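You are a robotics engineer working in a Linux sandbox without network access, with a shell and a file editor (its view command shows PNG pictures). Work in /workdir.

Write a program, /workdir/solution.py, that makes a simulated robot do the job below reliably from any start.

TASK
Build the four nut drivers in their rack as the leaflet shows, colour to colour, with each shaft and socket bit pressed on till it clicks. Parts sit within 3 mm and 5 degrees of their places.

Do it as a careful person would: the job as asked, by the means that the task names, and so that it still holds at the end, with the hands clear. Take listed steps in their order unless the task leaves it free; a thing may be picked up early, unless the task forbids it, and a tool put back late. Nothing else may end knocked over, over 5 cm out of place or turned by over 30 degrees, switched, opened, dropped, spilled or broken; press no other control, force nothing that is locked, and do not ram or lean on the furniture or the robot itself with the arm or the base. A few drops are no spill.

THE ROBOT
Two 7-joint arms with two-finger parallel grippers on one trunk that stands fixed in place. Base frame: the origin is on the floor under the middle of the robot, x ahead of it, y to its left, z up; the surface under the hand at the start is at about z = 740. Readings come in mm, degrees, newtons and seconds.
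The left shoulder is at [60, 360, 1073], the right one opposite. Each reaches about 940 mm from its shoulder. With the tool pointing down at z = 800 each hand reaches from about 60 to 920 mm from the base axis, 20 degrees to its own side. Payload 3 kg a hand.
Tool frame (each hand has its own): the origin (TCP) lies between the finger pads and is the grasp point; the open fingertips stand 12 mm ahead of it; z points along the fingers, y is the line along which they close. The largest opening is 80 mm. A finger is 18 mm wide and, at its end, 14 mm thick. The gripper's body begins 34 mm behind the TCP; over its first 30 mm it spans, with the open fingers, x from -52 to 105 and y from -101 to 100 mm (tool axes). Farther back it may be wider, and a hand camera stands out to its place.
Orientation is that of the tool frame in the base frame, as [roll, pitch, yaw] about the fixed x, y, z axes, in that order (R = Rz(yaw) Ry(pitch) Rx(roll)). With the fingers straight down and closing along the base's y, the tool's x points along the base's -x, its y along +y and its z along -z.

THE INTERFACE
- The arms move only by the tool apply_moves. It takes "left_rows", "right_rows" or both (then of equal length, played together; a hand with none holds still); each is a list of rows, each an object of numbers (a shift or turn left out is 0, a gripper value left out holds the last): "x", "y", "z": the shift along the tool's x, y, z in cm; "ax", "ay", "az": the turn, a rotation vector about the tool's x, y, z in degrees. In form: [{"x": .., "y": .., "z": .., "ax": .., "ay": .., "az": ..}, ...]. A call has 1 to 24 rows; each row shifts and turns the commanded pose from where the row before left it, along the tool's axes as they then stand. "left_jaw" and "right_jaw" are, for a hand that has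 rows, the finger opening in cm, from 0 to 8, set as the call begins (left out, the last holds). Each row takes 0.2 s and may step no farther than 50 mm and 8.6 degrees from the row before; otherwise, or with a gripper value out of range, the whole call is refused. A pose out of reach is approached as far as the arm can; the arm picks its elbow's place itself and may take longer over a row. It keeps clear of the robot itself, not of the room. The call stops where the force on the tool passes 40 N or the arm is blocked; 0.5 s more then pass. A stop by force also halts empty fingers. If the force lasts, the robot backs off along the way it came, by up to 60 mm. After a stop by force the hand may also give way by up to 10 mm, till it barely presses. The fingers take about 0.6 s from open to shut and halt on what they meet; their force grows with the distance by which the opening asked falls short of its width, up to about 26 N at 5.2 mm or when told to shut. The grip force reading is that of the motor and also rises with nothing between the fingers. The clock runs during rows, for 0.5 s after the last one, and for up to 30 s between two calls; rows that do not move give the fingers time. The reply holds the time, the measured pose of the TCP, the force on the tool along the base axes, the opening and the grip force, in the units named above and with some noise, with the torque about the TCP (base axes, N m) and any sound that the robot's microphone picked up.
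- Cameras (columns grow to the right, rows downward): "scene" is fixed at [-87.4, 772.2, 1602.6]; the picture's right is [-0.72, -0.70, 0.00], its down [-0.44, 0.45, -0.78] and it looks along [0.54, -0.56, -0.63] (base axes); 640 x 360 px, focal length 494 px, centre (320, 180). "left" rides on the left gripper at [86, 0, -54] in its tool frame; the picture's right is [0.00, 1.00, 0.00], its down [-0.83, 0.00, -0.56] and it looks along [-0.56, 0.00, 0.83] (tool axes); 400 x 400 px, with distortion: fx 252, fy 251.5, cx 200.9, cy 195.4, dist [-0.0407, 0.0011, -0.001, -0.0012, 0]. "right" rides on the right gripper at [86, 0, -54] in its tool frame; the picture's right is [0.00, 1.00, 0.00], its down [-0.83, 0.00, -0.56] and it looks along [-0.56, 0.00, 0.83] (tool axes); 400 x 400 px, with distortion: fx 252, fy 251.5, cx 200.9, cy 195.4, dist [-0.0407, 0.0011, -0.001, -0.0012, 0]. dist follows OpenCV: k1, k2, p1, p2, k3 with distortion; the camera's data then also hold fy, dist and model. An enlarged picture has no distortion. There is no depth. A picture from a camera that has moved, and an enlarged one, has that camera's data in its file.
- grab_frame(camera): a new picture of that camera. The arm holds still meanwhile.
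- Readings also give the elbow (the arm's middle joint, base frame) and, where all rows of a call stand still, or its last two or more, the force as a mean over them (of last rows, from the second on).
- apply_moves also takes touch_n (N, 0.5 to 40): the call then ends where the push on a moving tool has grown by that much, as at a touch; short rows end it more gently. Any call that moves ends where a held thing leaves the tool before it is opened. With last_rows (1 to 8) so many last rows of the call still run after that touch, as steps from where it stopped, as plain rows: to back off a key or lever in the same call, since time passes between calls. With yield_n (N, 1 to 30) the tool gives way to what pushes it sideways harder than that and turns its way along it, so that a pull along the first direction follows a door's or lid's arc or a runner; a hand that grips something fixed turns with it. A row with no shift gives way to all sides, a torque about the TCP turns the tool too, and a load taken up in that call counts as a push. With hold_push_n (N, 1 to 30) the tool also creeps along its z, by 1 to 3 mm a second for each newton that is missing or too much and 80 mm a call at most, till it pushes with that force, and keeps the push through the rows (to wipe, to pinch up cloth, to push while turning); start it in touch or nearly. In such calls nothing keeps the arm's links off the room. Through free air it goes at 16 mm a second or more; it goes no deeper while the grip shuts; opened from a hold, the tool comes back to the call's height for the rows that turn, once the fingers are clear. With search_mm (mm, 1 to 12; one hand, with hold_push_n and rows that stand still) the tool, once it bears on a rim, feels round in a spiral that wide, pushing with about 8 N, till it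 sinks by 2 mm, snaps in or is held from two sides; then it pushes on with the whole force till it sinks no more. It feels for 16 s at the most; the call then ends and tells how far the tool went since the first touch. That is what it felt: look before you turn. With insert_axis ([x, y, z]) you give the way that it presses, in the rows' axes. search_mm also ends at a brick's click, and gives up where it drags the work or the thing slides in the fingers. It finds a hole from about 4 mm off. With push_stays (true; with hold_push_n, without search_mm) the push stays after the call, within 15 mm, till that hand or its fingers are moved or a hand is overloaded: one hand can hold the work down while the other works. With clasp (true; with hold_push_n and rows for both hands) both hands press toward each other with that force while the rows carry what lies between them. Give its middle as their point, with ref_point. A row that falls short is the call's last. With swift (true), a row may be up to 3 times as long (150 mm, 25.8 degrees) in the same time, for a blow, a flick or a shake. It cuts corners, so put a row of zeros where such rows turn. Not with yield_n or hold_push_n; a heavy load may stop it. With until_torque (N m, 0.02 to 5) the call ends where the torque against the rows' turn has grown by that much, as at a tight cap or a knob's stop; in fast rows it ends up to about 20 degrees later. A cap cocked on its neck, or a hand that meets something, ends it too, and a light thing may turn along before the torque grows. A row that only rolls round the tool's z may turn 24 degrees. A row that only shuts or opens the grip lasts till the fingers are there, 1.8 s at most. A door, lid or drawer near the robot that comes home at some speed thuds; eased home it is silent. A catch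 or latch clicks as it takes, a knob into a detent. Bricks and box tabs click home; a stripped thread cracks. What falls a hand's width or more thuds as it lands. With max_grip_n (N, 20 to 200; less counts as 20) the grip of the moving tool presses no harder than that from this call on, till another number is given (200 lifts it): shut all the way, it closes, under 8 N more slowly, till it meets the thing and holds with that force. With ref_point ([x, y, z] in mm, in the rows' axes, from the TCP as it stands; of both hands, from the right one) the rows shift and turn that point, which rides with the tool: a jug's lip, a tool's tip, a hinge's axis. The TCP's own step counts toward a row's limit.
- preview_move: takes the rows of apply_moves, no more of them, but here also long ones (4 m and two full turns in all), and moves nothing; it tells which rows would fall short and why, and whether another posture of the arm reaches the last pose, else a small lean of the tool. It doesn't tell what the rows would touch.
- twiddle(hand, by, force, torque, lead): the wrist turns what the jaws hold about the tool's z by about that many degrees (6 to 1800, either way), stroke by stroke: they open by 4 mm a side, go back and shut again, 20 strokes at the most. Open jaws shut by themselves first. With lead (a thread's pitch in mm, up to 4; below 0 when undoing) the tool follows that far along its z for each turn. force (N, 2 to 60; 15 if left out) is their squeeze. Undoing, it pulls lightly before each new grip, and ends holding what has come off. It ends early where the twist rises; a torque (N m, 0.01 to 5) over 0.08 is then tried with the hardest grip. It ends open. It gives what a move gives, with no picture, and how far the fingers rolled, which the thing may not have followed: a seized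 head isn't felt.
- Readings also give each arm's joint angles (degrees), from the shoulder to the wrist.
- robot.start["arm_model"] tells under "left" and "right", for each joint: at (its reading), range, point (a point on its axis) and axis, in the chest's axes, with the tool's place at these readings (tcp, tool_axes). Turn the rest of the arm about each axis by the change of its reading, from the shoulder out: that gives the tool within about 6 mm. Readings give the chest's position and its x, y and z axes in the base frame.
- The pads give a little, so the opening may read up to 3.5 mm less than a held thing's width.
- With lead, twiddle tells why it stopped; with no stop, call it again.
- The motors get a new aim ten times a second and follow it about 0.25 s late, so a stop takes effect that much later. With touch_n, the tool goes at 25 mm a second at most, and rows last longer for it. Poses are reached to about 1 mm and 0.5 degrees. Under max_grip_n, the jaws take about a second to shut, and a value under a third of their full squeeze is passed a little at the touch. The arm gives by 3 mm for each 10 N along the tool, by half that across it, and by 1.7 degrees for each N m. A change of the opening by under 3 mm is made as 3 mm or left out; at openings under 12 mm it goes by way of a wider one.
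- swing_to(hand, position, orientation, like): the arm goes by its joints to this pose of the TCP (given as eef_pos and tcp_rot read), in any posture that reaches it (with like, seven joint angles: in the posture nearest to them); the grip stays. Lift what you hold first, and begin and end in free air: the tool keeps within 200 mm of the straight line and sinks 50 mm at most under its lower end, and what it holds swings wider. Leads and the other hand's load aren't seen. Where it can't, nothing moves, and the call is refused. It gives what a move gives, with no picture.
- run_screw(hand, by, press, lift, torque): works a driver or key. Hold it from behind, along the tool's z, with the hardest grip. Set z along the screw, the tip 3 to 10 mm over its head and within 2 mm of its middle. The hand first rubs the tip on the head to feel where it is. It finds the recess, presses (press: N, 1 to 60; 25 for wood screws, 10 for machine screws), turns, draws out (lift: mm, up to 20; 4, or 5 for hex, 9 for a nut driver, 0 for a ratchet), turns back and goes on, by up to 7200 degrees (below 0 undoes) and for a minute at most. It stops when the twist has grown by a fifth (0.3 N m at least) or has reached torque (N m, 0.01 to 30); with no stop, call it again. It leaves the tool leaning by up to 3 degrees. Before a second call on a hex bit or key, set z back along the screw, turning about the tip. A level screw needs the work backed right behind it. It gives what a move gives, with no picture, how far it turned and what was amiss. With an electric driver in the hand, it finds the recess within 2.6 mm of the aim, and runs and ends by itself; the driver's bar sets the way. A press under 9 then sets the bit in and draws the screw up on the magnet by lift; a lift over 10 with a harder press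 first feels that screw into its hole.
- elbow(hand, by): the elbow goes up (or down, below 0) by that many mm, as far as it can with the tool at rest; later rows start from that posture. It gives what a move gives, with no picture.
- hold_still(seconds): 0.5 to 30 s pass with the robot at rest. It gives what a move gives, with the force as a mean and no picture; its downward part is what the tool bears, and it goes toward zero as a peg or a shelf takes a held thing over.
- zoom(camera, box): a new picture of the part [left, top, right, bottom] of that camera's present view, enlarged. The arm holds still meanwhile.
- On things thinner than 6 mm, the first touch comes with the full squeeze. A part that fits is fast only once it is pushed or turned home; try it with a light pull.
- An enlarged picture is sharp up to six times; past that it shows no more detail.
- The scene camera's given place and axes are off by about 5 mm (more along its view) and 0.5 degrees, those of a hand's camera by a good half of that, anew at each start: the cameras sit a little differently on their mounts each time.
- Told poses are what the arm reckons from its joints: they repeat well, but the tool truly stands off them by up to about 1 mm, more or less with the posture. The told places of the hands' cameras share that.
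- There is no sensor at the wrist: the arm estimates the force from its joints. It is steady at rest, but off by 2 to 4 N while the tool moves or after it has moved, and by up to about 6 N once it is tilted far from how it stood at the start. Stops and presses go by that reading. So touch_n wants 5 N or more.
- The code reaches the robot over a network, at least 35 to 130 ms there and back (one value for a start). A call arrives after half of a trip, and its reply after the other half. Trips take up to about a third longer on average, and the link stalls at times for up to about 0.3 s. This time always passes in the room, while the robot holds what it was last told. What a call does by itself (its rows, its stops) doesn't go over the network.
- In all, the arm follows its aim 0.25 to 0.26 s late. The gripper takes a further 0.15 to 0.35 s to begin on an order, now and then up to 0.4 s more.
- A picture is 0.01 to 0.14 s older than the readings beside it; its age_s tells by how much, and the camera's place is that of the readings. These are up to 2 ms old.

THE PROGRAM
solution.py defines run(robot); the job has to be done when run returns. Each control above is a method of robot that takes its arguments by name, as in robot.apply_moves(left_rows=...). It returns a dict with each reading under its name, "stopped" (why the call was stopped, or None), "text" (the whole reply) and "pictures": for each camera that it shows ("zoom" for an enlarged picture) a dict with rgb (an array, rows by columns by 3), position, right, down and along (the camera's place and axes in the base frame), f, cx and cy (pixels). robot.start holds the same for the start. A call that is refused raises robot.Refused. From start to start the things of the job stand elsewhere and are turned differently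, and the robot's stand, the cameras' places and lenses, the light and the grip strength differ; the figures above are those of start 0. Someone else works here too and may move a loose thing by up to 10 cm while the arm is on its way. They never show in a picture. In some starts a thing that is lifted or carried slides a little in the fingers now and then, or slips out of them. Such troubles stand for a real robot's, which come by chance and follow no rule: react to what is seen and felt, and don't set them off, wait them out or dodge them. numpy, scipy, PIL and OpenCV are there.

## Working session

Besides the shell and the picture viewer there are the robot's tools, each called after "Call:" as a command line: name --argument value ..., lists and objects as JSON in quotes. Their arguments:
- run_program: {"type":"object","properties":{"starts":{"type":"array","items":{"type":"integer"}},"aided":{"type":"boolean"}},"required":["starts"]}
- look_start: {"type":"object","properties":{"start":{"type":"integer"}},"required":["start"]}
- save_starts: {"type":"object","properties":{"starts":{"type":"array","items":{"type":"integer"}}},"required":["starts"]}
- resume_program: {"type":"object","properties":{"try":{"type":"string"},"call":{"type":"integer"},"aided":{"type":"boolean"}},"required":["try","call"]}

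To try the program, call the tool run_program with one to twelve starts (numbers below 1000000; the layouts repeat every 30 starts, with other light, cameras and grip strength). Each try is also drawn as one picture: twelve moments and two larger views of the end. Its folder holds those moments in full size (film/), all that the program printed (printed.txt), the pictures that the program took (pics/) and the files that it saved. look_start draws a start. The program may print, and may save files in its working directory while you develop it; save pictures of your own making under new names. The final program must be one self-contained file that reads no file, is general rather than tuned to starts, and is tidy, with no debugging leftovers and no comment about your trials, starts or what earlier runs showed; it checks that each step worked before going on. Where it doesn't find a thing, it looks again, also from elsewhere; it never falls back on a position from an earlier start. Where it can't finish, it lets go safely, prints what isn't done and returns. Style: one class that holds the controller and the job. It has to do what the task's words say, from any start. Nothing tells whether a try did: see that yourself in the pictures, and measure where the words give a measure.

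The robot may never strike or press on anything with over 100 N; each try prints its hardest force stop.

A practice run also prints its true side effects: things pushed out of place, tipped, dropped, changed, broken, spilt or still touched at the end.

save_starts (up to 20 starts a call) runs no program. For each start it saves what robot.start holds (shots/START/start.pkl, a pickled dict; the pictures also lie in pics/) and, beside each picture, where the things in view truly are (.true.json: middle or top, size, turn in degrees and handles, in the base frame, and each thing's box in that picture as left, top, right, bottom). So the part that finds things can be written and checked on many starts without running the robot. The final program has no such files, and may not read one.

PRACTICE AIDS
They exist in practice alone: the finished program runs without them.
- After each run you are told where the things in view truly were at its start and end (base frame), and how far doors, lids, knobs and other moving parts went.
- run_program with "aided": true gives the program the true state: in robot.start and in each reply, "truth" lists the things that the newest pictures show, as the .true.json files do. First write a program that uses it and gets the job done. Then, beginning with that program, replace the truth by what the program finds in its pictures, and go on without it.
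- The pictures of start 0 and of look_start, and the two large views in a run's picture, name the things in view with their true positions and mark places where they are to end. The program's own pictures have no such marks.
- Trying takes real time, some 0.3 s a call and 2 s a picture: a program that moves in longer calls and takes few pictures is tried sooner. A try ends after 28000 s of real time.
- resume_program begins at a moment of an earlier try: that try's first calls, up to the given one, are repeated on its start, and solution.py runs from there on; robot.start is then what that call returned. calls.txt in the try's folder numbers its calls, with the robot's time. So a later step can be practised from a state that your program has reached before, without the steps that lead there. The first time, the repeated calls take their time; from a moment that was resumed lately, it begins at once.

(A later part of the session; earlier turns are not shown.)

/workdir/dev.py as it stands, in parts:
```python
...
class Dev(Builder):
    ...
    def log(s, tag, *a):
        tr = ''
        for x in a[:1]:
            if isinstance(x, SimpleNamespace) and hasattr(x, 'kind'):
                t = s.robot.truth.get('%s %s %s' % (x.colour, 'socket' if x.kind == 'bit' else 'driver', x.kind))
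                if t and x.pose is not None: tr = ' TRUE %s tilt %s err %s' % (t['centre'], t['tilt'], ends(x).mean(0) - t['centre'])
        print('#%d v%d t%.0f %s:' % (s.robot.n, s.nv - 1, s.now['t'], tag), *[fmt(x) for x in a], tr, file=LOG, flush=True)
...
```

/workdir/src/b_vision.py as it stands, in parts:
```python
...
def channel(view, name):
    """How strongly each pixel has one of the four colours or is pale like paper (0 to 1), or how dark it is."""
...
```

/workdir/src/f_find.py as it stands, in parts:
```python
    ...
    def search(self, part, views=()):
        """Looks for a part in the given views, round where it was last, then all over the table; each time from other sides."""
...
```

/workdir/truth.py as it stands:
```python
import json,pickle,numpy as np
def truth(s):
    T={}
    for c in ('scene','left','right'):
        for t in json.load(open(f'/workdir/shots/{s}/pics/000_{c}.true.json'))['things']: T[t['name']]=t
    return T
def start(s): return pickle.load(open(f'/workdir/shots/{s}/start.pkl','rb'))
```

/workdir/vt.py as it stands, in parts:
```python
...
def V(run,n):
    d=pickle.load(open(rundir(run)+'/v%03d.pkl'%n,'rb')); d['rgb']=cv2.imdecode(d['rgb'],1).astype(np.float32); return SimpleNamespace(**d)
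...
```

View /tmp/m.png

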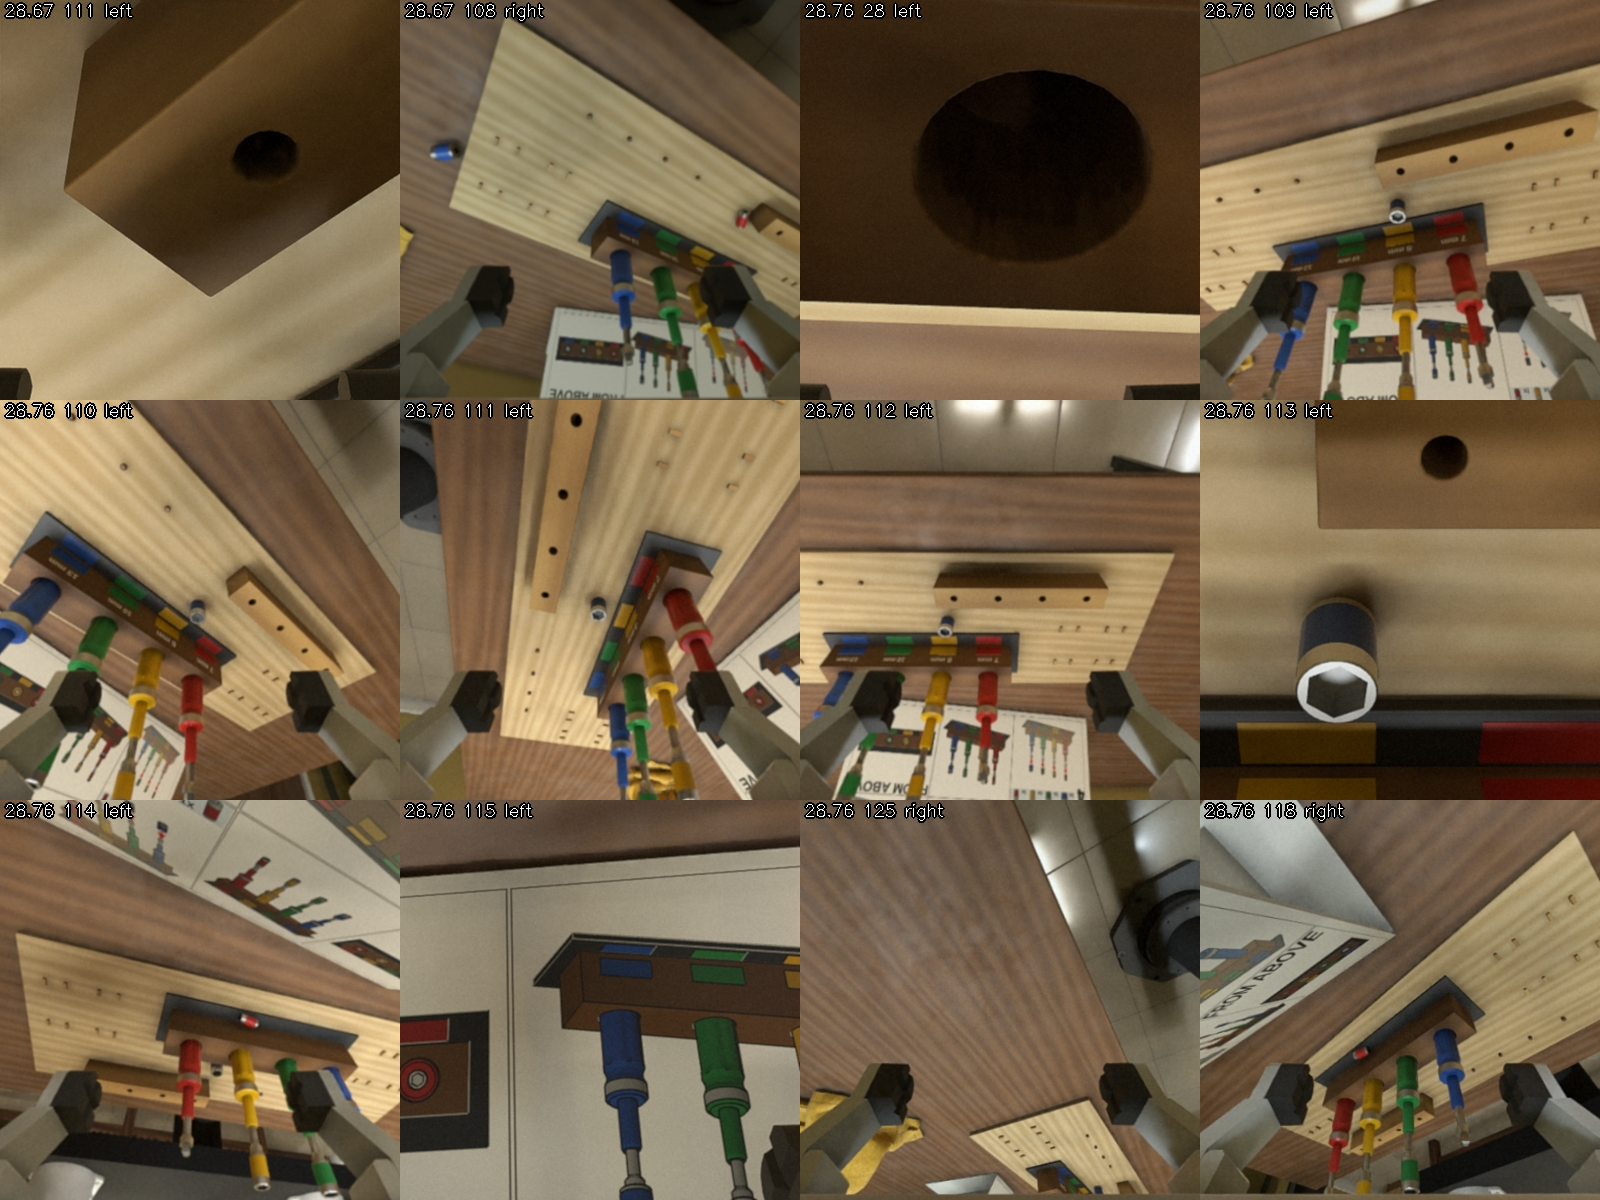

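```bash
cd /workdir && s() { python sm.py "$@" | sed 's/np.float64//g' | cut -c1-200; }; s 28.70 74 82; s 28.70 300 330 'sits|compare|rack|SETB'; s 28.70 365 384 'found|shove|refit|SETB'; s 28.70 679 705 'DROP|found'; echo; s 28.80 394 420 'put down|refit|found|SETB|down'; s 28.80 440 470 'SETB|DROP|found|sits'| uniq | head -12;  s 28.80 940 970 'sits|SETB' | cut -c1-130 | head -14; cat > /tmp/a.py <<'E'
import re,glob,numpy as np
o=[]
for f in sorted(glob.glob('runs/02[78]_start*/log.txt')):
    for l in open(f):
        m=re.search(r'sits: <(\w+) (\w+).*m \[(.*?)\]> \[(.*?)\]',l)
        if m:
            q=re.sub(r'np.float64\(|\)','',m.group(3)); d=np.array(m.group(4).split(),float)
            if q=='None' or float(q)<.6 or np.linalg.norm(d)>3.5: print(f[6:16],l.split()[0],m.group(1),m.group(2),q,d,l.split('TRUE')[-1].strip()[:40])
            o.append(0 if q=='None' else float(q))
print(len(o))
E
python /tmp/a.py
```

```text
#74 v26 t130 DROP: <yellow handle held [620.0 102.2 893.4] ax [-0. -0.0 1.] m [(0.6), (0.8)]> right ([598.1 28. 911.1] [-180. 0. -109.2]) TRUE [598.0, 28.0, 876.0] tilt 1 err [22.0 74.1 22.4]
#76 v26 t132 SETBACK: build it slipped out of the fingers
#80 v27 t139 sits: <yellow handle [592.6 10.0 802.1] ax [-0. 0. 1.] m [(0.0)]> [-0.7 -1.9 -0.8] TRUE [598.0, 29.0, 841.0] tilt 0 err [-5.3 -18.9 -33.8]
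#82 v28 t141 sits: <yellow handle [590.6 21.6 804.8] ax [0.0 -0.0 1.] m [(0.3)]> [-3.3 10.2 1.8] TRUE [598.0, 29.0, 841.0] tilt 0 err [-7.3 -7.4 -31.1]
#82 v28 t141 plan: <green handle loose [574.3 -227.2 761.8] ax [1. -0. 0.0] m [(0.8)]> right True -6.1 ([588.2 -227.3 764.1] [180. 0.9 179.7]) 38.0 55.0 [55. -0. 2.] TRUE [580.0, -230.0, 762.0] tilt 9
#309 v65 t457 compare: <yellow shaft held [588.2 13.5 906.5] ax [0. -0. 1.] m [(0.1), (0.6)]> <yellow handle [589.4 9.6 803.0] ax [-0.0 -0. 1.] m [(0.1), (0.3)]> [[0.0 0.0 -0.0] [0.1 -0.6 0.0]] TRUE [
#317 v67 t468 rack: ([594.1 -20.2 749.] [0. 0. -0.4]) ([593.2 -20.1 749.] [0. 0. 0.]) 3 4.6
#319 v68 t470 sits: <yellow handle [594.2 9.1 802.3] ax [0. -0. 1.] m [(0.0)]> [-0.2 -2.4 -0.6] TRUE [598.0, 29.0, 841.0] tilt 0 err [-3.7 -19.8 -33.6]
#320 v69 t470 sits: <green handle [593.7 -52.5 803.2] ax [-0.0 0. 1.] m [(0.8)]> [0.5 -0.4 0.2] TRUE [595.0, -52.0, 808.0] tilt 0 err [-1.3 -0.5 0.2]
#321 v70 t470 sits: <red handle [595.4 74.4 801.7] ax [0. 0. 1.] m [(0.7)]> [0.5 -1.3 -1.2] TRUE [595.0, 76.0, 808.0] tilt 0 err [0.4 -1.5 -1.2]
#322 v71 t470 sits: <blue handle [592.6 -115.8 803.4] ax [-0.0 0.0 1.] m [(0.8)]> [-0.1 0.1 0.4] TRUE [595.0, -116.0, 808.0] tilt 0 err [-2.3 0.2 0.4]
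#324 v72 t472 sits: <yellow handle [593.2 21.8 809.5] ax [0. 0. 1.] m [(0.4)]> [-1.1 9.9 6.5] TRUE [598.0, 29.0, 841.0] tilt 0 err [-4.7 -7.1 -26.4]
#324 v72 t472 SETBACK: build its place does not look as it should
#328 v72 t480 SETBACK: build it slipped out of the fingers
#367 v78 t543 SETBACK: build it slipped out of the fingers
#376 v81 t555 found: <yellow shaft [496.8 75.6 754.9] ax [-0.1 -0.9 -0.] m [(0.8), (0.8)]> TRUE [497.0, 74.0, 755.0] tilt 90 err [-0.3 0.6 -0.1]
#376 v81 t555 shove: <yellow shaft loose [496.8 75.6 754.9] ax [-0.1 -0.9 -0.] m [(0.2), (0.8)]> [right ([494.6 11.8 764.0] [180. -6. 168.8]) [0.1 0.9 0.] [23.6 32.2 0.]] TRUE [497.0, 74.0, 755.0] til
#381 v82 t567 refit: <yellow shaft loose [496.8 75.6 754.9] ax [-0.1 -0.9 -0.] m [None]> ([506.0 121.7 754.9] [-179.7 -90. -101.5]) TRUE [497.0, 74.0, 755.0] tilt 90 err [-0.3 0.6 -0.1]
#381 v82 t567 SETBACK: build it is not where it was
#679 v134 t1032 DROP: <blue bit held [448.2 -50.6 757.9] ax [1. 0. -0.0] m [(0.9)]> right ([529.8 -190.1 891.2] [117.6 52.4 -169.2]) TRUE [537.0, -185.0, 899.0] tilt 37 err [-87.2 134.3 -141.1]
#690 v137 t1047 found: <blue bit [495.5 -217.6 758.1] ax [-1. -0.0 -0.] m [(0.8), (0.9)]> TRUE [494.0, -219.0, 758.0] tilt 90 err [0.0 1.2 0.1]
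#700 v138 t1061 DROP: <blue bit held [494.5 -217.5 758.1] ax [-1. -0.0 -0.0] m [(0.9)]> right ([508.6 -223.5 880.8] [-177.2 7.1 -6.4]) TRUE [498.0, -223.0, 877.0] tilt 83 err [-4.9 5.3 -118.9]

#394 v83 t635 put down: ([459.7 -130.6 767.0] [180. -0.2 -180.]) 10.4
#396 v83 t639 down: right [459.6 -130.3 769.0] [179.9 -0.1 179.9] F [0.0 0.8 -2.4] w 24.8 STOP6
#400 v84 t642 refit: <yellow handle loose [441.2 -131.1 761.8] ax [1. 0.0 -0.] m [(0.8)]> ([399.9 -130.3 762.] [-90. 45. -90.]) TRUE [445.0, -131.0, 762.0] tilt 90 err [1.2 -0.1 -0.1]
#405 v85 t647 refit: <yellow handle loose [441.1 -131.1 761.7] ax [1. 0.0 -0.0] m [(0.8)]> ([400.2 -131.6 762.0] [-90.4 45. -89.6]) TRUE [445.0, -131.0, 762.0] tilt 90 err [1.1 -0.0 -0.2]
#450 v91 t708 sits: <yellow handle [543.5 -86.9 803.1] ax [-0. -0.0 1.] m [(0.7)]> [-0.8 1.6 0.1] TRUE [545.0, -88.0, 808.0] tilt 0 err [-1.5 1.0 0.1]
#450 v91 t708 SETBACK: build no hand gets at it
#462 v92 t755 DROP: <green shaft held [419.1 90.5 798.9] ax [-0. 0. 1.] m [(0.8)]> left ([419. 90.7 980.5] [-179.9 -0.1 119.9]) TRUE [419.0, 90.0, 964.0] tilt 0 err [0.1 0.5 -164.0]
#464 v92 t757 SETBACK: build it slipped out of the fingers
#943 v173 t1529 sits: <yellow handle [543.9 -87.3 802.2] ax [-0. 0. 1.] m [(0.8)]> [0.4 0.2 -0.8] TRUE [544.0, -87.0, 808.0] tilt 
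#944 v174 t1529 sits: <green handle [544.5 -150.7 802.8] ax [-0.0 0. 1.] m [(0.7)]> [0.7 0.9 -0.1] TRUE [544.0, -152.0, 808.0] til
#945 v175 t1529 sits: <red handle [543.6 -23.2 802.3] ax [0.0 0. 1.] m [(0.8)]> [-0.1 0.2 -0.6] TRUE [545.0, -23.0, 808.0] tilt 0 
#946 v176 t1529 sits: <blue handle [544.5 -214.7 803.7] ax [-0.0 0.0 1.] m [(0.8)]> [1. 0.4 0.7] TRUE [544.0, -216.0, 808.0] tilt 
#947 v177 t1529 sits: <green shaft [544.9 -151.1 868.7] ax [-0. 0. 1.] m [(0.9)]> [0.8 0.4 -0.2] TRUE [544.0, -152.0, 870.0] tilt 
#948 v178 t1529 sits: <red shaft [543.8 -23.0 869.6] ax [-0.0 0.0 1.] m [(0.8)]> [1. 0.3 0.6] TRUE [545.0, -23.0, 870.0] tilt 0 er
#949 v179 t1529 sits: <blue shaft [544.8 -215.0 869.2] ax [-0. 0. 1.] m [(0.9)]> [0.4 0.5 0.2] TRUE [544.0, -216.0, 870.0] tilt 0 
#950 v180 t1529 sits: <green bit [544.4 -150.9 920.5] ax [-0.0 -0. 1.] m [(0.9)]> [0.5 0.7 -0.4] TRUE [544.0, -152.0, 923.0] tilt 
#951 v181 t1529 sits: <red bit [543.5 -23.2 921.1] ax [-0.0 -0.0 1.] m [(0.9)]> [0.6 0.5 0.1] TRUE [545.0, -23.0, 923.0] tilt 0 er
#952 v182 t1529 sits: <blue bit [544.3 -214.4 920.7] ax [-0. 0. 1.] m [(0.9)]> [-0.2 1.2 -0.2] TRUE [544.0, -216.0, 923.0] tilt 0 
#952 v182 t1529 SETBACK: build no hand gets at it
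#952 v182 t1529 SETBACK: build no hand gets at it
#952 v182 t1529 SETBACK: build no hand gets at it
#952 v182 t1529 SETBACK: build no hand gets at it
27_start34 #142 green handle 0.8 [ 2.64 -2.73 -2.05] [496.0, -2.0, 808.0] tilt 0 err [ 0.69 -
27_start34 #646 blue bit 0.94 [ 4.66  0.13 -0.98] [495.0, -66.0, 923.0] tilt 0 err [ 2.09 
27_start38 #596 red bit 0.95 [ 3.4  -0.91 -0.02] [496.0, 25.0, 923.0] tilt 1 err [ 0.95  
27_start49 #161 green handle 0.9 [ 2.52 -1.11 -2.82] [545.0, -153.0, 808.0] tilt 0 err [ 2.31
27_start49 #357 red shaft 0.96 [ 2.28 -1.   -2.7 ] [545.0, -24.0, 870.0] tilt 0 err [ 1.56 
27_start49 #557 red bit 0.94 [ 2.84 -1.88 -2.1 ] [545.0, -25.0, 923.0] tilt 0 err [ 1.96 
27_start49 #626 blue bit 0.95 [ 2.61 -1.49 -2.19] [545.0, -217.0, 923.0] tilt 0 err [ 2.39
28_start66 #545 green bit 0.25 [-0.45  4.55 -0.79] [425.0, -66.0, 757.0] tilt 90 err [119.4
28_start66 #547 green bit 0.05 [0.12 1.9  3.11] [425.0, -66.0, 757.0] tilt 90 err [119.9
28_start66 #787 blue bit 0.16 [-0.32  1.28 -1.46] [539.0, -137.0, 807.0] tilt 0 err [  5.7
28_start66 #789 blue bit 0.16 [ 1.61 -1.94 -1.95] [539.0, -137.0, 807.0] tilt 0 err [  7.6
28_start67 #874 red shaft None [0. 0. 0.] [546.0, 125.0, 870.0] tilt 0 err [-1.42 
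28_start67 #1012 red shaft None [0. 0. 0.] [546.0, 125.0, 870.0] tilt 0 err [-1.66 
28_start67 #1150 red shaft None [0. 0. 0.] [546.0, 125.0, 870.0] tilt 0 err [-1.19 
28_start70 #80 yellow handle 0.03 [-0.72 -1.97 -0.84] [598.0, 29.0, 841.0] tilt 0 err [ -5.31 
28_start70 #82 yellow handle 0.33 [-3.3  10.22  1.85] [598.0, 29.0, 841.0] tilt 0 err [ -7.33 
28_start70 #319 yellow handle 0.08 [-0.22 -2.43 -0.65] [598.0, 29.0, 841.0] tilt 0 err [ -3.78 
28_start70 #324 yellow handle 0.43 [-1.17  9.95  6.56] [598.0, 29.0, 841.0] tilt 0 err [ -4.73 
28_start70 #855 yellow handle 0.03 [-0.54 -2.56 -1.07] [598.0, 29.0, 841.0] tilt 0 err [ -5.4  
28_start70 #867 yellow handle 0.35 [-3.02  9.68  1.66] [598.0, 29.0, 841.0] tilt 0 err [ -7.54 
28_start70 #989 yellow handle 0.03 [ 0.87 -2.28  0.83] [598.0, 29.0, 841.0] tilt 0 err [ -3.73 
28_start70 #1000 yellow handle 0.37 [-2.6  10.41  2.68] [598.0, 29.0, 841.0] tilt 0 err [ -6.92 
28_start70 #1137 yellow handle 0.05 [-0.15 -2.43 -0.34] [598.0, 29.0, 841.0] tilt 0 err [ -4.48 
28_start70 #1148 yellow handle 0.32 [-3.63  9.77  1.29] [598.0, 29.0, 841.0] tilt 0 err [ -7.66 
720
```

```bash
cd /workdir && s() { python sm.py "$@" | sed 's/np.float64//g' | cut -c1-220; }; s 28.80 0 460 'yellow shaft|yellow bit'; echo; s 28.74 78 150 'DROP|found|plan|SETB|put down'; echo; s 28.77 189 212 'DROP|found|plan|SETB|put down'; echo; s 28.60 271 305 'DROP|found|refit|shove'; s 28.71 494 542 'found|plan|swing|SETB|meet'
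```

```text
#29 v15 t36 strays: <yellow bit unseen None ax None m []> [[0.5 [391.4 -14.4 757.]]]
#34 v17 t44 identify: <yellow bit [387.4 -15.9 758.1] ax [-0.1 -0.9 0.0] m [(0.9), (0.7)]> [[b 0.3] [b 0.4] [b 0.4] [b 0.8]] -0.7 TRUE [389.0, -14.0, 756.0] tilt 90 err [-1.7 -3.4 2.1]
#34 v17 t44 found: <yellow bit [387.1 -15.1 755.8] ax [0.1 1. -0.] m [(0.8), (0.4)]> TRUE [389.0, -14.0, 756.0] tilt 90 err [-1.6 0.3 -0.1]
#131 v36 t210 identify: <yellow bit [780.6 -491.1 743.3] ax [1. -0.0 -0.0] m [(0.2), (0.2)]> [[h 0.1] [b 0.2] [h 0.2] [b 0.2]] 0.4 TRUE [390.0, -14.0, 756.0] tilt 90 err [392.1 -477.1 -12.7]
#131 v36 t210 unclear: <yellow bit [780.4 -492.0 746.8] ax [1. -0.0 -0.] m [(0.0), (0.2)]> TRUE [390.0, -14.0, 756.0] tilt 90 err [391.9 -478.1 -9.1]
#134 v37 t220 identify: <yellow bit [785.8 -510.0 760.0] ax [-0.8 0.5 -0.0] m [(0.1), (0.0), (0.2)]> [[h 0.0] [b 0.1] [h 0.1] [b 0.1]] -0.0 TRUE [390.0, -14.0, 756.0] tilt 90 err [394.5 -495.1 4.0]
#134 v37 t220 unclear: <yellow bit [785.7 -510.5 759.8] ax [0.8 -0.5 0.1] m [(0.0), (0.0), (0.2)]> TRUE [390.0, -14.0, 756.0] tilt 90 err [396.9 -497.3 3.9]
#141 v40 t235 identify: <yellow shaft [523.1 -149.2 765.8] ax [-0.0 0.9 0.1] m [(0.5), (0.5)]> [[h 0.3] [h 0.3] [h 0.3] [s 0.5]] 0.0 TRUE [420.0, -60.0, 800.0] tilt 0 err [103.0 -88.3 -33.9]
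#141 v40 t235 found: <yellow shaft [524.6 -149.2 763.1] ax [-0.0 0.9 0.1] m [(0.6), (0.7)]> TRUE [420.0, -60.0, 800.0] tilt 0 err [104.6 -88.2 -36.6]

#78 v26 t146 DROP: <yellow handle held [518.8 146.4 894.4] ax [0.0 -0.0 1.] m [(0.6), (0.8)]> right ([506.2 101.5 918.7] [-179.9 0.9 -71.2]) TRUE [507.0, 100.0, 884.0] tilt 1 err [11.8 46.2 15.4]
#80 v26 t149 SETBACK: build it slipped out of the fingers
#95 v30 t180 found: <yellow handle [333.7 16.4 761.9] ax [0.8 -0.5 -0.] m [(0.5), (0.6)]> TRUE [337.0, 13.0, 762.0] tilt 89 err [1.0 0.9 -0.0]
#95 v30 t180 plan: <yellow handle loose [333.7 16.4 761.9] ax [0.8 -0.5 -0.] m [(0.6), (0.8)]> right False -10.0 ([367.7 -3.6 764.4] [180. -12. 149.5]) 38.0 80.0 [78.2 0. 19.1] TRUE [337.0, 13.0, 762.0] tilt 89 err [1.0 
#109 v32 t201 put down: ([432.1 19.7 764.0] [180. -11.9 179.8]) 8.0
#115 v33 t209 SETBACK: build no hand gets at it
#115 v33 t209 plan: <yellow handle loose [392.5 20.1 761.8] ax [1. -0.0 -0.0] m [(0.8)]> left False -7.6 ([431.5 19.6 763.5] [180. -0.3 179.2]) 38.0 80.0 [80. 0. 2.] TRUE [397.0, 20.0, 762.0] tilt 90 err [0.5 0.0 -0.2]
#129 v35 t228 put down: ([432.1 19.7 763.9] [180. -0.2 179.8]) 9.9
#135 v36 t235 SETBACK: build no hand gets at it
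#135 v36 t235 plan: <yellow handle loose [392.2 19.9 761.9] ax [1. 0.0 -0.] m [(0.8)]> left False -7.5 ([431.2 20.3 763.7] [180. -0.2 -179.4]) 38.0 80.0 [80. 0. 2.] TRUE [396.0, 20.0, 762.0] tilt 90 err [1.2 -0.0 -0.1]
#147 v37 t249 DROP: <yellow handle held [392.4 19.8 761.8] ax [1. 0.0 -0.0] m [(0.8)]> left ([431.9 19.6 824.9] [-179.7 0.1 179.8]) TRUE [397.0, 20.0, 822.0] tilt 90 err [0.4 -0.1 -60.1]
#149 v37 t252 SETBACK: build it slipped out of the fingers

#189 v53 t311 DROP: <yellow handle held [727.5 27.9 759.0] ax [0.9 0.0 -0.1] m [(0.8)]> left ([676.4 -5. 879.8] [-163.2 55.8 105.9]) TRUE [678.0, -10.0, 887.0] tilt 34 err [54.5 38.0 -128.8]
#191 v53 t313 SETBACK: build it slipped out of the fingers
#200 v56 t332 found: <yellow handle [738.9 -32.2 753.] ax [0.1 -0.9 0.] m [(0.7), (0.8)]> TRUE [740.0, -37.0, 753.0] tilt 90 err [-0.0 -0.2 -0.]
#200 v56 t332 plan: <green handle loose [624.1 -277.3 761.8] ax [1. -0. 0.0] m [(0.8)]> right True -6.3 ([638.1 -277.3 764.0] [180. 0.8 180.]) 38.0 55.0 [55. -0. 2.] TRUE [630.0, -280.0, 762.0] tilt 90 err [-0.8 2.6 -0.0
#212 v57 t349 DROP: <green handle held [625.5 -279.3 761.7] ax [1. 0. 0.] m [(0.7)]> right ([630. -236.1 857.] [141.5 7.7 -142.2]) TRUE [622.0, -241.0, 854.0] tilt 83 err [8.5 -38.3 -92.2]

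#271 v59 t439 DROP: <yellow shaft held [517.9 90.5 798.9] ax [0. 0. 1.] m [(0.7)]> left ([564.8 80.1 923.4] [-179.7 0.1 125.2]) TRUE [566.0, 79.0, 908.0] tilt 1 err [-48.0 11.5 -108.0]
#280 v62 t451 found: <yellow shaft [527.8 46.8 754.9] ax [-0.7 -0.6 -0.] m [(0.8), (0.8)]> TRUE [528.0, 46.0, 755.0] tilt 90 err [-0.9 0.2 -0.1]
#280 v62 t451 shove: <yellow shaft loose [527.8 46.8 754.9] ax [-0.7 -0.6 -0.] m [(0.7)]> [right ([487.1 -2.3 764.0] [180. -6. 131.2]) [0.7 0.6 0.] [34.9 19.5 0.]] TRUE [528.0, 46.0, 755.0] tilt 90 err [-0.9 0.2 -0.1]
#283 v63 t463 refit: <yellow shaft loose [540.5 54.7 754.8] ax [-0.7 -0.6 -0.] m [(0.4)]> ([586.1 97.9 754.9] [176.3 -90. -135.1]) TRUE [528.0, 46.0, 755.0] tilt 90 err [11.8 8.1 -0.1]
#290 v66 t475 found: <yellow shaft [527.9 47.0 754.9] ax [-0.7 -0.6 -0.] m [(0.8), (0.8)]> TRUE [528.0, 46.0, 755.0] tilt 90 err [-0.8 0.3 -0.1]
#290 v66 t475 shove: <yellow shaft loose [527.9 47.0 754.9] ax [-0.7 -0.6 -0.] m [(0.4)]> [right ([487.2 -2.1 764.0] [180. -6. 131.1]) [0.7 0.6 0.] [34.9 19.4 0.]] TRUE [528.0, 46.0, 755.0] tilt 90 err [-0.8 0.3 -0.1]
#293 v67 t486 refit: <yellow shaft loose [541.4 54.9 754.8] ax [-0.7 -0.6 -0.] m [(0.4)]> ([586.2 97.9 754.9] [179.5 -90. -138.4]) TRUE [528.0, 46.0, 755.0] tilt 90 err [12.6 8.3 -0.1]
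#300 v70 t499 found: <yellow shaft [527.7 47.0 754.9] ax [-0.7 -0.6 0.] m [(0.8), (0.8)]> TRUE [528.0, 46.0, 755.0] tilt 90 err [-0.9 0.3 -0.1]
#300 v70 t499 shove: <yellow shaft loose [527.7 47.0 754.9] ax [-0.7 -0.6 0.] m [(0.4)]> [right ([487.0 -2.1 764.0] [180. -6. 131.1]) [0.7 0.6 -0.] [34.9 19.4 0.]] TRUE [528.0, 46.0, 755.0] tilt 90 err [-0.9 0.3 -0.1]
#303 v71 t511 refit: <yellow shaft loose [541.5 54.9 754.8] ax [-0.7 -0.6 -0.] m [(0.4)]> ([586.1 98.0 754.9] [11.6 -90. 29.5]) TRUE [528.0, 46.0, 755.0] tilt 90 err [12.7 8.3 -0.1]
#494 v85 t770 SETBACK: build it slipped out of the fingers
#504 v88 t785 found: <green bit [438.4 -21.2 756.6] ax [0.4 -0.9 0.] m [(0.7), (0.8)]> TRUE [441.0, -23.0, 757.0] tilt 90 err [-1.8 0.4 -0.3]
#504 v88 t785 plan: <green bit loose [438.4 -21.2 756.6] ax [0.4 -0.9 0.] m [(0.9)]> right False -22.9 ([435.3 -23.3 765.3] [-180. 24. -168.8]) 40.1 12.5 [2.9 12.0 8.1] TRUE [441.0, -23.0, 757.0] tilt 90 err [-1.8 0.4 -0
#519 v89 t807 swing refused: [115.8 -7.0 -74.5 147.8 -22.8 28.3 31.4]
#519 v89 t807 swing (IK diff [30. 17. -26. 1. 34. -2. -23.] late -0.8): right [403.6 -44.8 923.5] [-177.7 8.6 -151.7] F [0.6 -0.7 1.1] w 26.2 snap
#519 v89 t807 swing (IK diff [25. 20. -20. 1. 39. -4. -26.] late -1.0): right [403.6 -44.8 923.5] [-177.7 8.6 -151.7] F [0.6 -0.7 1.1] w 26.2 snap
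#519 v89 t807 SETBACK: build the right arm finds no way
#524 v89 t811 swing refused: [111.7 -12.3 -70.0 142.8 -14.3 46.9 8.1]
#524 v89 t811 swing (IK diff [32. 32. -32. -1. 41. 3. -29.] late -1.0): right [388.9 -58.9 946.7] [179.0 -4.3 -136.2] F [1.3 -0.5 1.3] w 26.2 snap
#524 v89 t811 swing (IK diff [36. 30. -35. -1. 38. 3. -26.] late -0.9): right [388.9 -58.9 946.7] [179.0 -4.3 -136.2] F [1.3 -0.5 1.3] w 26.2 snap
#524 v89 t811 SETBACK: build the right arm finds no way
#527 v89 t814 swing refused: [113.6 -7.9 -73.6 137.7 0.8 58.5 -12.1]
#527 v89 t814 swing (IK diff [22. 26. -23. -1. 26. 5. -20.] late -0.7): right [380.9 -67.0 955.0] [169.6 -11.9 -126.8] F [0.4 -0.3 -0.3] w 26.2 snap
#527 v89 t814 swing (IK diff [26. 24. -28. -1. 24. 5. -17.] late -0.7): right [380.9 -67.0 955.0] [169.6 -11.9 -126.8] F [0.4 -0.3 -0.3] w 26.2 snap
#527 v89 t814 swing (IK diff [18. 28. -19. -1. 27. 4. -19.] late -0.7): right [380.9 -67.0 955.0] [169.6 -11.9 -126.8] F [0.4 -0.3 -0.3] w 26.2 snap
#527 v89 t814 SETBACK: build the right arm finds no way
#531 v89 t817 swing refused: [117.7 -9.3 -78.7 130.2 1.6 71.9 -19.6]
#532 v89 t817 swing refused: [113.9 -7.3 -75.1 129.9 3.1 72.2 -20.0]
#534 v89 t818 swing refused: [113.9 -7.3 -75.1 129.9 3.1 72.2 -20.0]
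#534 v89 t818 swing (IK diff [19. 21. -23. -1. 18. 4. -15.] late -0.6): right [388.4 -71.3 998.4] [164.0 -15.8 -119.7] F [1.6 -0.3 2.5] w 26.2 snap
#534 v89 t818 SETBACK: build the right arm finds no way
```

```bash
cd /workdir && cat > /tmp/a.py <<'E'
import re,glob,numpy as np
for f in sorted(glob.glob('runs/02[3-8]_start*/log.txt')):
    L=open(f).read().split('\n')
    for i,l in enumerate(L):
        if 'slipped out' in l and not any('DROP' in x for x in L[max(0,i-3):i]):
            prev=[re.search(r't\d+ +([a-z ]+)',x).group(1) for x in L[max(0,i-4):i] if x.startswith('#')]
            pos=re.search(r'(left|right) \[(.*?)\]',L[i-1]); nx=[x for x in L[i:i+12] if 'TRUE' in x]
            print(f[6:16],l.split()[0],prev,pos and pos.group(2),'->',nx and (re.search(r'<(\w+ \w+)',nx[0]).group(1),nx[0].split('TRUE')[1][:32]))
E
python /tmp/a.py; cat drop.py
```

```text
import sys; sys.path.insert(0,'/workdir')
from mock import *
def trial(n,kind,where,rng):
    m=Mock(n); lvl=KINDS.index(kind); ci=rng.integers(4); c=COLOURS[ci]
    for (k,cc),p in m.parts.items():
        if KINDS.index(k)<lvl or k==kind and COLOURS.index(cc)<ci: m.mark_seated(p)
    p=m.parts[kind,c]; r=thickness(p)/2; L=SIZES[kind].length; p.pose=None
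    for _ in range(300):
        a=turn(EZ,rng.uniform(0,360))@EX; x,y=rng.uniform(-130,130),rng.uniform(-320,320)
        if where!='any':
            a=turn(EZ,rng.normal(0,8)+rng.choice([90,-90]))@EX; e=r+abs(a[0])*L/2+.5
            if where=='stand back': x,y=-66+e,rng.uniform(40,230)
            if where=='stand front': x,y=-94-e,rng.uniform(40,230)
            if where=='foot': x,y=3-e,rng.uniform(-140,140)
            if where=='wall': x,y=23-e,rng.uniform(-128,128)
            if where=='back wall': x,y=67+e,rng.uniform(-128,128)
            if where=='board front': x,y=-120-e,rng.uniform(-300,300)
            if where=='board back': x,y=120+e,rng.uniform(-300,300)
        at=to_world(m.board,(x,y,12)); at[2]=m.floor(at)+r
        pose=posed(p,at+a*(SIZES[kind].middle-L/2),a)
        if clearance(solids((pose[0],frame(a,EZ)),bounds(p.shape))[None],np.concatenate([m.things(),m.ground()]))[0]>-.3: break
    else: return None
    p.pose=pose
    return 1 if (m.plan(p,True) or m.plan(p,False)) else 100*bool(m.plan_shove(p))
if __name__=='__main__':
    rng=np.random.default_rng(0)
    for kind in sys.argv[1:]:
        for where in ('any','stand back','stand front','foot','wall','back wall','board front','board back'):
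            t=time.time(); R=[trial(int(rng.integers(30)),kind,where,rng) for _ in range(30 if where=='any' else 10)]; R=[r for r in R if r is not None]
            print(kind,where,'%d/%d'%(sum(R)%100,len(R)),"shove",sum(R)//100,'%.0fs'%(time.time()-t),flush=True)Traceback (most recent call last):
  File "/tmp/a.py", line 6, in <module>
    prev=[re.search(r't\d+ +([a-z ]+)',x).group(1) for x in L[max(0,i-4):i] if x.startswith('#')]
          ^^^^^^^^^^^^^^^^^^^^^^^^^^^^^^^^^^^^^
AttributeError: 'NoneType' object has no attribute 'group'
```

```bash
cd /workdir && sed -i "s/(\[a-z \]+)',x)/(\\\\S+)',x)/" /tmp/a.py && python /tmp/a.py; cat mock.py
```

```text
23_start7/ #85 ['meeting:', 'swing', 'SETBACK:', 'put'] None -> ('green handle', ' [530.0, -180.0, 762.0] tilt 90 ')
26_start11 #280 ['plan:', 'refit:', 'grip:', 'meeting:'] None -> ('blue handle', ' [419.0, -71.0, 795.0] tilt 0 er')
26_start11 #535 ['grip:', 'meeting:', 'swing', 'swing'] 385.70 -58.50 840.10 -> ('yellow bit', ' [388.0, -119.0, 756.0] tilt 90 ')
26_start11 #592 ['refit:', 'grip:', 'meeting:', 'swing'] 309.70 51.00 1059.00 -> ('yellow bit', ' [224.0, -30.0, 53.0] tilt 90 er')
26_start16 #344 ['compare:', 'rack:', 'SETBACK:', 'swing'] 647.00 111.60 929.60 -> ('yellow handle', ' [751.0, 14.0, 753.0] tilt 90 er')
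26_start26 #492 ['meeting:', 'offered:', 'grip:', 'swing'] 519.20 63.80 949.50 -> ('red bit', ' [517.0, 60.0, 761.0] tilt 0 err')
26_start3/ #443 ['meeting:', 'offered:', 'grip:', 'swing'] 511.40 -24.60 994.20 -> ('green bit', ' [509.0, -19.0, 766.0] tilt 0 er')
26_start7/ #161 ['plan:', 'refit:', 'grip:', 'meeting:'] None -> ('red handle', ' [473.0, -82.0, 762.0] tilt 90 e')
26_start7/ #456 ['meeting:', 'offered:', 'grip:', 'swing'] 448.40 4.70 957.40 -> ('green bit', ' [449.0, 5.0, 761.0] tilt 0 err ')
27_start38 #63 ['meeting:', 'swing', 'swing', 'swing'] 499.10 116.90 856.60 -> ('yellow handle', ' [504.0, 110.0, 762.0] tilt 90 e')
27_start43 #168 ['meeting:', 'swing', 'swing', 'swing'] 588.00 -346.30 813.00 -> ('red handle', ' [592.0, -345.0, 762.0] tilt 90 ')
27_start43 #484 ['meeting:', 'swing', 'swing', 'swing'] 508.40 -249.30 811.60 -> ('green bit', ' [508.0, -244.0, 761.0] tilt 180')
27_start43 #727 ['plan:', 'refit:', 'grip:', 'meeting:'] None -> ('blue bit', ' [494.0, -217.0, 761.0] tilt 180')
27_start54 #209 ['sits:', 'plan:', 'refit:', 'grip:'] 489.60 355.30 763.20 -> ('blue handle', ' [494.0, 354.0, 762.0] tilt 90 e')
27_start54 #402 ['plan:', 'refit:', 'grip:', 'meeting:'] None -> ('yellow bit', ' [662.0, -113.0, 747.0] tilt 90 ')
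27_start54 #688 ['refit:', 'grip:', 'meeting:', 'swing'] 468.50 383.10 985.00 -> ('green bit', ' [451.0, 379.0, 761.0] tilt 0 er')
27_start58 #164 ['meeting:', 'swing', 'swing', 'swing'] 485.60 -251.90 827.90 -> ('red handle', ' [455.0, -242.0, 763.0] tilt 91 ')
28_start67 #604 ['refit:', 'grip:', 'meeting:', 'swing'] 466.50 -137.00 914.80 -> ('red bit', ' [437.0, 62.0, 755.0] tilt 90 er')
28_start67 #702 ['meeting:', 'slid:', 'offered:', 'grip:'] 525.70 -284.50 927.60 -> ('blue bit', ' [486.0, -132.0, 758.0] tilt 90 ')
28_start70 #136 ['meeting:', 'swing', 'swing', 'swing'] 503.90 -134.50 811.80 -> ('green handle', ' [508.0, -130.0, 762.0] tilt 90 ')
28_start76 #370 ['sits:', 'plan:', 'refit:', 'grip:'] 520.40 239.40 815.50 -> ('red shaft', ' [520.0, 240.0, 800.0] tilt 0 er')
28_start80 #122 ['refit:', 'grip:', 'meeting:', 'swing'] 413.80 -377.20 845.40 -> ('yellow handle', ' [328.0, -642.0, 753.0] tilt 89 ')
from vt import *
import truth as TR
W=V(21,29).world
class Mock(Builder):
    def __init__(s,n,verbose=False,rng=None):
        s.__dict__.update(copy.deepcopy({k:W[k] for k in ('lens','chain')})); s.verbose=verbose; s.events=[]; s.n=n
        T=TR.truth(n); s.sounds=''; s.held={h:None for h in SIDE}; s.t=0; s.q={}; s.w={h:80 for h in SIDE}; s.aim={}; s.low=99
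        r=np.array(T['driver rack']['centre'],float); s.rack=(np.array([r[0],r[1],749.]),np.eye(3)); s.board=shifted(s.rack,-45*EX)
        L=T.get('nut driver leaflet',{'yaw':-90,'centre':r+(268,0,0)}); Rl=turn(EZ,L['yaw']+90); foot=(np.array([L['centre'][0],L['centre'][1],740.])-Rl@[98,0,0]*1,Rl)
        s.clutter=np.concatenate([solids((foot[0],foot[1]@turn(EY,26)),[((-1,-218,-5),(10,218,305))]),solids(foot,[((60,-218,0),(200,218,120))])])
        s.parts={(k,c):model(k,c,state='loose',searches=0) for k in KINDS for c in COLOURS}
        for c in COLOURS:
            h=s.parts['handle',c]; h.pose=posed(h,to_world(s.board,(25,CRADLE_Y[c],13)),EX)
            s.parts['shaft',c].pose=(to_world(s.board,(-80,STAND_Y[c],3)),np.eye(3))
            b=s.parts['bit',c]; t=T[c+' socket bit']; a=turn(EZ,t['yaw'])@turn(EY,t['tilt'])@EZ
            if rng is not None and t['tilt']==90: a=turn(EZ,rng.uniform(0,360))@a
            p=np.array(t['centre'],float)
            if t['tilt']==90: p[2]=(749 if p[2]>752 else 740)+BIT_RADIUS[c]
            b.pose=posed(b,p-1.5*a,a)
        for h in SIDE:
            s.aim[h]=PARK[h]; s.q[h]=postures(s.chain[h],some(s.aim[h],None))[0]
    def pose(s,h): return s.aim[h]
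    def joints(s,h): return s.q[h]
    def width(s,h): return s.w[h]
    def log(s,tag,*a):
        if s.verbose: print('t%.0f'%s.t,tag,*[fmt(x) for x in a])
        if tag=='SETBACK': s.events.append('%s:%s:%s'%(s.cur,a[0],a[1]))
        if tag=='put down': s.events.append('relay %s %.0f'%(s.cur,s.pm))
        if tag=='plan' and a[2] and a[3]<-9: s.events.append('hard %s %.0f'%(a[0].colour[0]+a[0].kind[0],a[3]))
        if tag=='plan': s.pm=a[3]; s.cur=a[0].colour[0]+a[0].kind[0]
        if tag=='observer' and not np.isfinite(a[1]): s.events.append('no observer '+s.cur)
    cur=''
    def say(s,*a): pass
    def survey(s): pass
    def search(s,part,views=()): raise Setback('unseen')
    def jaws(s,h,o):
        if o: s.w[h]=o; s.t+=1.1
    def grip(s,h,part,height,width):
        s.w[h]=width-.5; s.t+=1.2; super().grip(h,part,height,width)
    def swing(s,h,pose,q):
        q=q[-1]
        s.t+=np.degrees(abs(q-s.q[h])).max()/40+.6; s.aim[h]=pose; s.q[h]=q[None]
    def drive(s,h,*poses,step=45.,pause=0,**o):
        for p in poses:
            s.t+=.2*(int(np.linalg.norm(p[0]-s.aim[h][0])/step)+1)
            q,m=solve(s.chain[h],some(p,None),s.q[h],8)
            if m[0]<0: return 'short'
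            s.aim[h]=p; s.q[h]=q
        s.t+=.6
    def confirm(s,part,h): pass
    def look_at_offer(s,g): pass
    def check_grip(s,g): pass
    def compare(s,part,hands): return s.seat(part)
    def press(s,h,over): s.move(h,over(0),step=2); return True
    def sits(s,part,hands): return True
    def find_rack(s): pass
    def glance(s,h): pass
    robot=SimpleNamespace(Refused=KeyError)
if __name__=='__main__':
    for n in map(int,sys.argv[1:]) if len(sys.argv)>1 else range(28):
        m=Mock(n,len(sys.argv)==2); t=time.time(); m.work()
        print(n,'t %.0f cpu %.0f'%(m.t,time.time()-t),[c[0]+k[0] for (k,c),p in m.parts.items() if p.state!='seated'],list(dict.fromkeys(m.events)),flush=True)
def why(n):
    class M(Mock):
        def route(s,hand,goal):
            way=super().route(hand,goal)
            if way: return way
            else:
                room=s.room(hand); chain=s.chain[hand]; qg,m=postures(chain,some(goal,None))
                print(n,s.cur,hand,traceback.extract_stack()[-3].name,traceback.extract_stack()[-4].name,'from',fmt(s.aim[hand]),np.degrees(s.q[hand]).round(),'to',fmt(goal),np.degrees(qg).round(),m,'other',s.aim[OTHER[hand]][0])
                A=s.exits(hand,s.aim[hand],s.joints(hand),room); B=s.exits(hand,goal,qg,room)
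                print(' exits',[int(a[0]) for a in A],[int(a[0]) for a in B],'gaps',s.gaps(hand,s.q[hand],room),s.gaps(hand,qg,room))
                r=[]
                for (_,a,qa),(_,b,qb) in itertools.product(A,B):
                    q=np.linspace(qa,qb,40); p=forward(chain,q)[0]; along=unit(b[0]-a[0]); aside=p-a[0]-np.outer(np.clip((p-a[0])@along,0,np.linalg.norm(b[0]-a[0])),along)
                    r.append((int(s.gaps(hand,q,room).min()),int(np.linalg.norm(aside,axis=1).max()),int(p[:,2].min()-min(a[0][2],b[0][2]))))
                print(' ',sorted(r)[::-1][:8]); raise KeyboardInterrupt
    try: M(n).work()
    except KeyboardInterrupt: pass
```

```bash
cd /workdir && s() { python sm.py "$@" | sed 's/np.float64//g' | cut -c1-200; }; s 28.80 122 160 'strays|found'; python vt.py 28.80 4 38-40 41; python - <<'E'
from vt import *
for r,n,pts in (('28.76',113,[(135,235),(120,240),(150,232),(250,180),(200,60),(60,305),(235,345),(135,290),(135,205)]),):
    v=V(r,n)
    for x,y in pts:
        R,G,B=cv2.GaussianBlur(v.rgb,(0,0),2)[y,x]; t=R+G+B+15; print(x,y,R.round(),G.round(),B.round(),'u %.2f v %.2f'%((R-G)/t,(B-G)/t),'blue %.2f'%channel(v,'blue')[y,x])
E
```

```text
#126 v34 t201 strays: <yellow handle unseen [413.8 -377.2 740.] ax [1. 0. 0.] m [(0.8)]> [[2.6 [682.7 -491.1 757.]] [2.7 [531.0 -155.0 757.]]] TRUE [328.0, -642.0, 753.0] tilt 89 err [90.8 264.8 -13.]
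#141 v40 t235 found: <yellow shaft [524.6 -149.2 763.1] ax [-0.0 0.9 0.1] m [(0.6), (0.7)]> TRUE [420.0, -60.0, 800.0] tilt 0 err [104.6 -88.2 -36.6]
#143 v41 t244 strays: <yellow handle unseen [413.8 -377.2 740.] ax [1. 0. 0.] m [(0.8)]> [[1.3 [-173.4 -175.1 757.]]] TRUE [328.0, -642.0, 753.0] tilt 89 err [90.8 264.8 -13.]
#153 v45 t271 strays: <yellow handle unseen [413.8 -377.2 740.] ax [1. 0. 0.] m [(0.8)]> [[0.7 [348.0 -638.3 757.]]] TRUE [328.0, -642.0, 753.0] tilt 89 err [90.8 264.8 -13.]
#157 v47 t280 found: <yellow handle [322. -642.8 753.] ax [1. -0.0 0.] m [(0.7), (0.7)]> TRUE [328.0, -642.0, 753.0] tilt 89 err [-1.0 -1.2 0.]
135 235 34.0 36.0 39.0 u -0.01 v 0.02 blue 0.47
120 240 40.0 41.0 43.0 u -0.00 v 0.02 blue 0.52
150 232 31.0 31.0 33.0 u -0.00 v 0.01 blue 0.47
250 180 150.0 133.0 101.0 u 0.04 v -0.08 blue 0.08
200 60 120.0 91.0 58.0 u 0.10 v -0.12 blue 0.00
60 305 27.0 21.0 13.0 u 0.08 v -0.10 blue 0.00
235 345 14.0 10.0 5.0 u 0.09 v -0.11 blue 0.00
135 290 47.0 43.0 31.0 u 0.03 v -0.08 blue 0.06
135 205 35.0 33.0 32.0 u 0.02 v -0.01 blue 0.46
```

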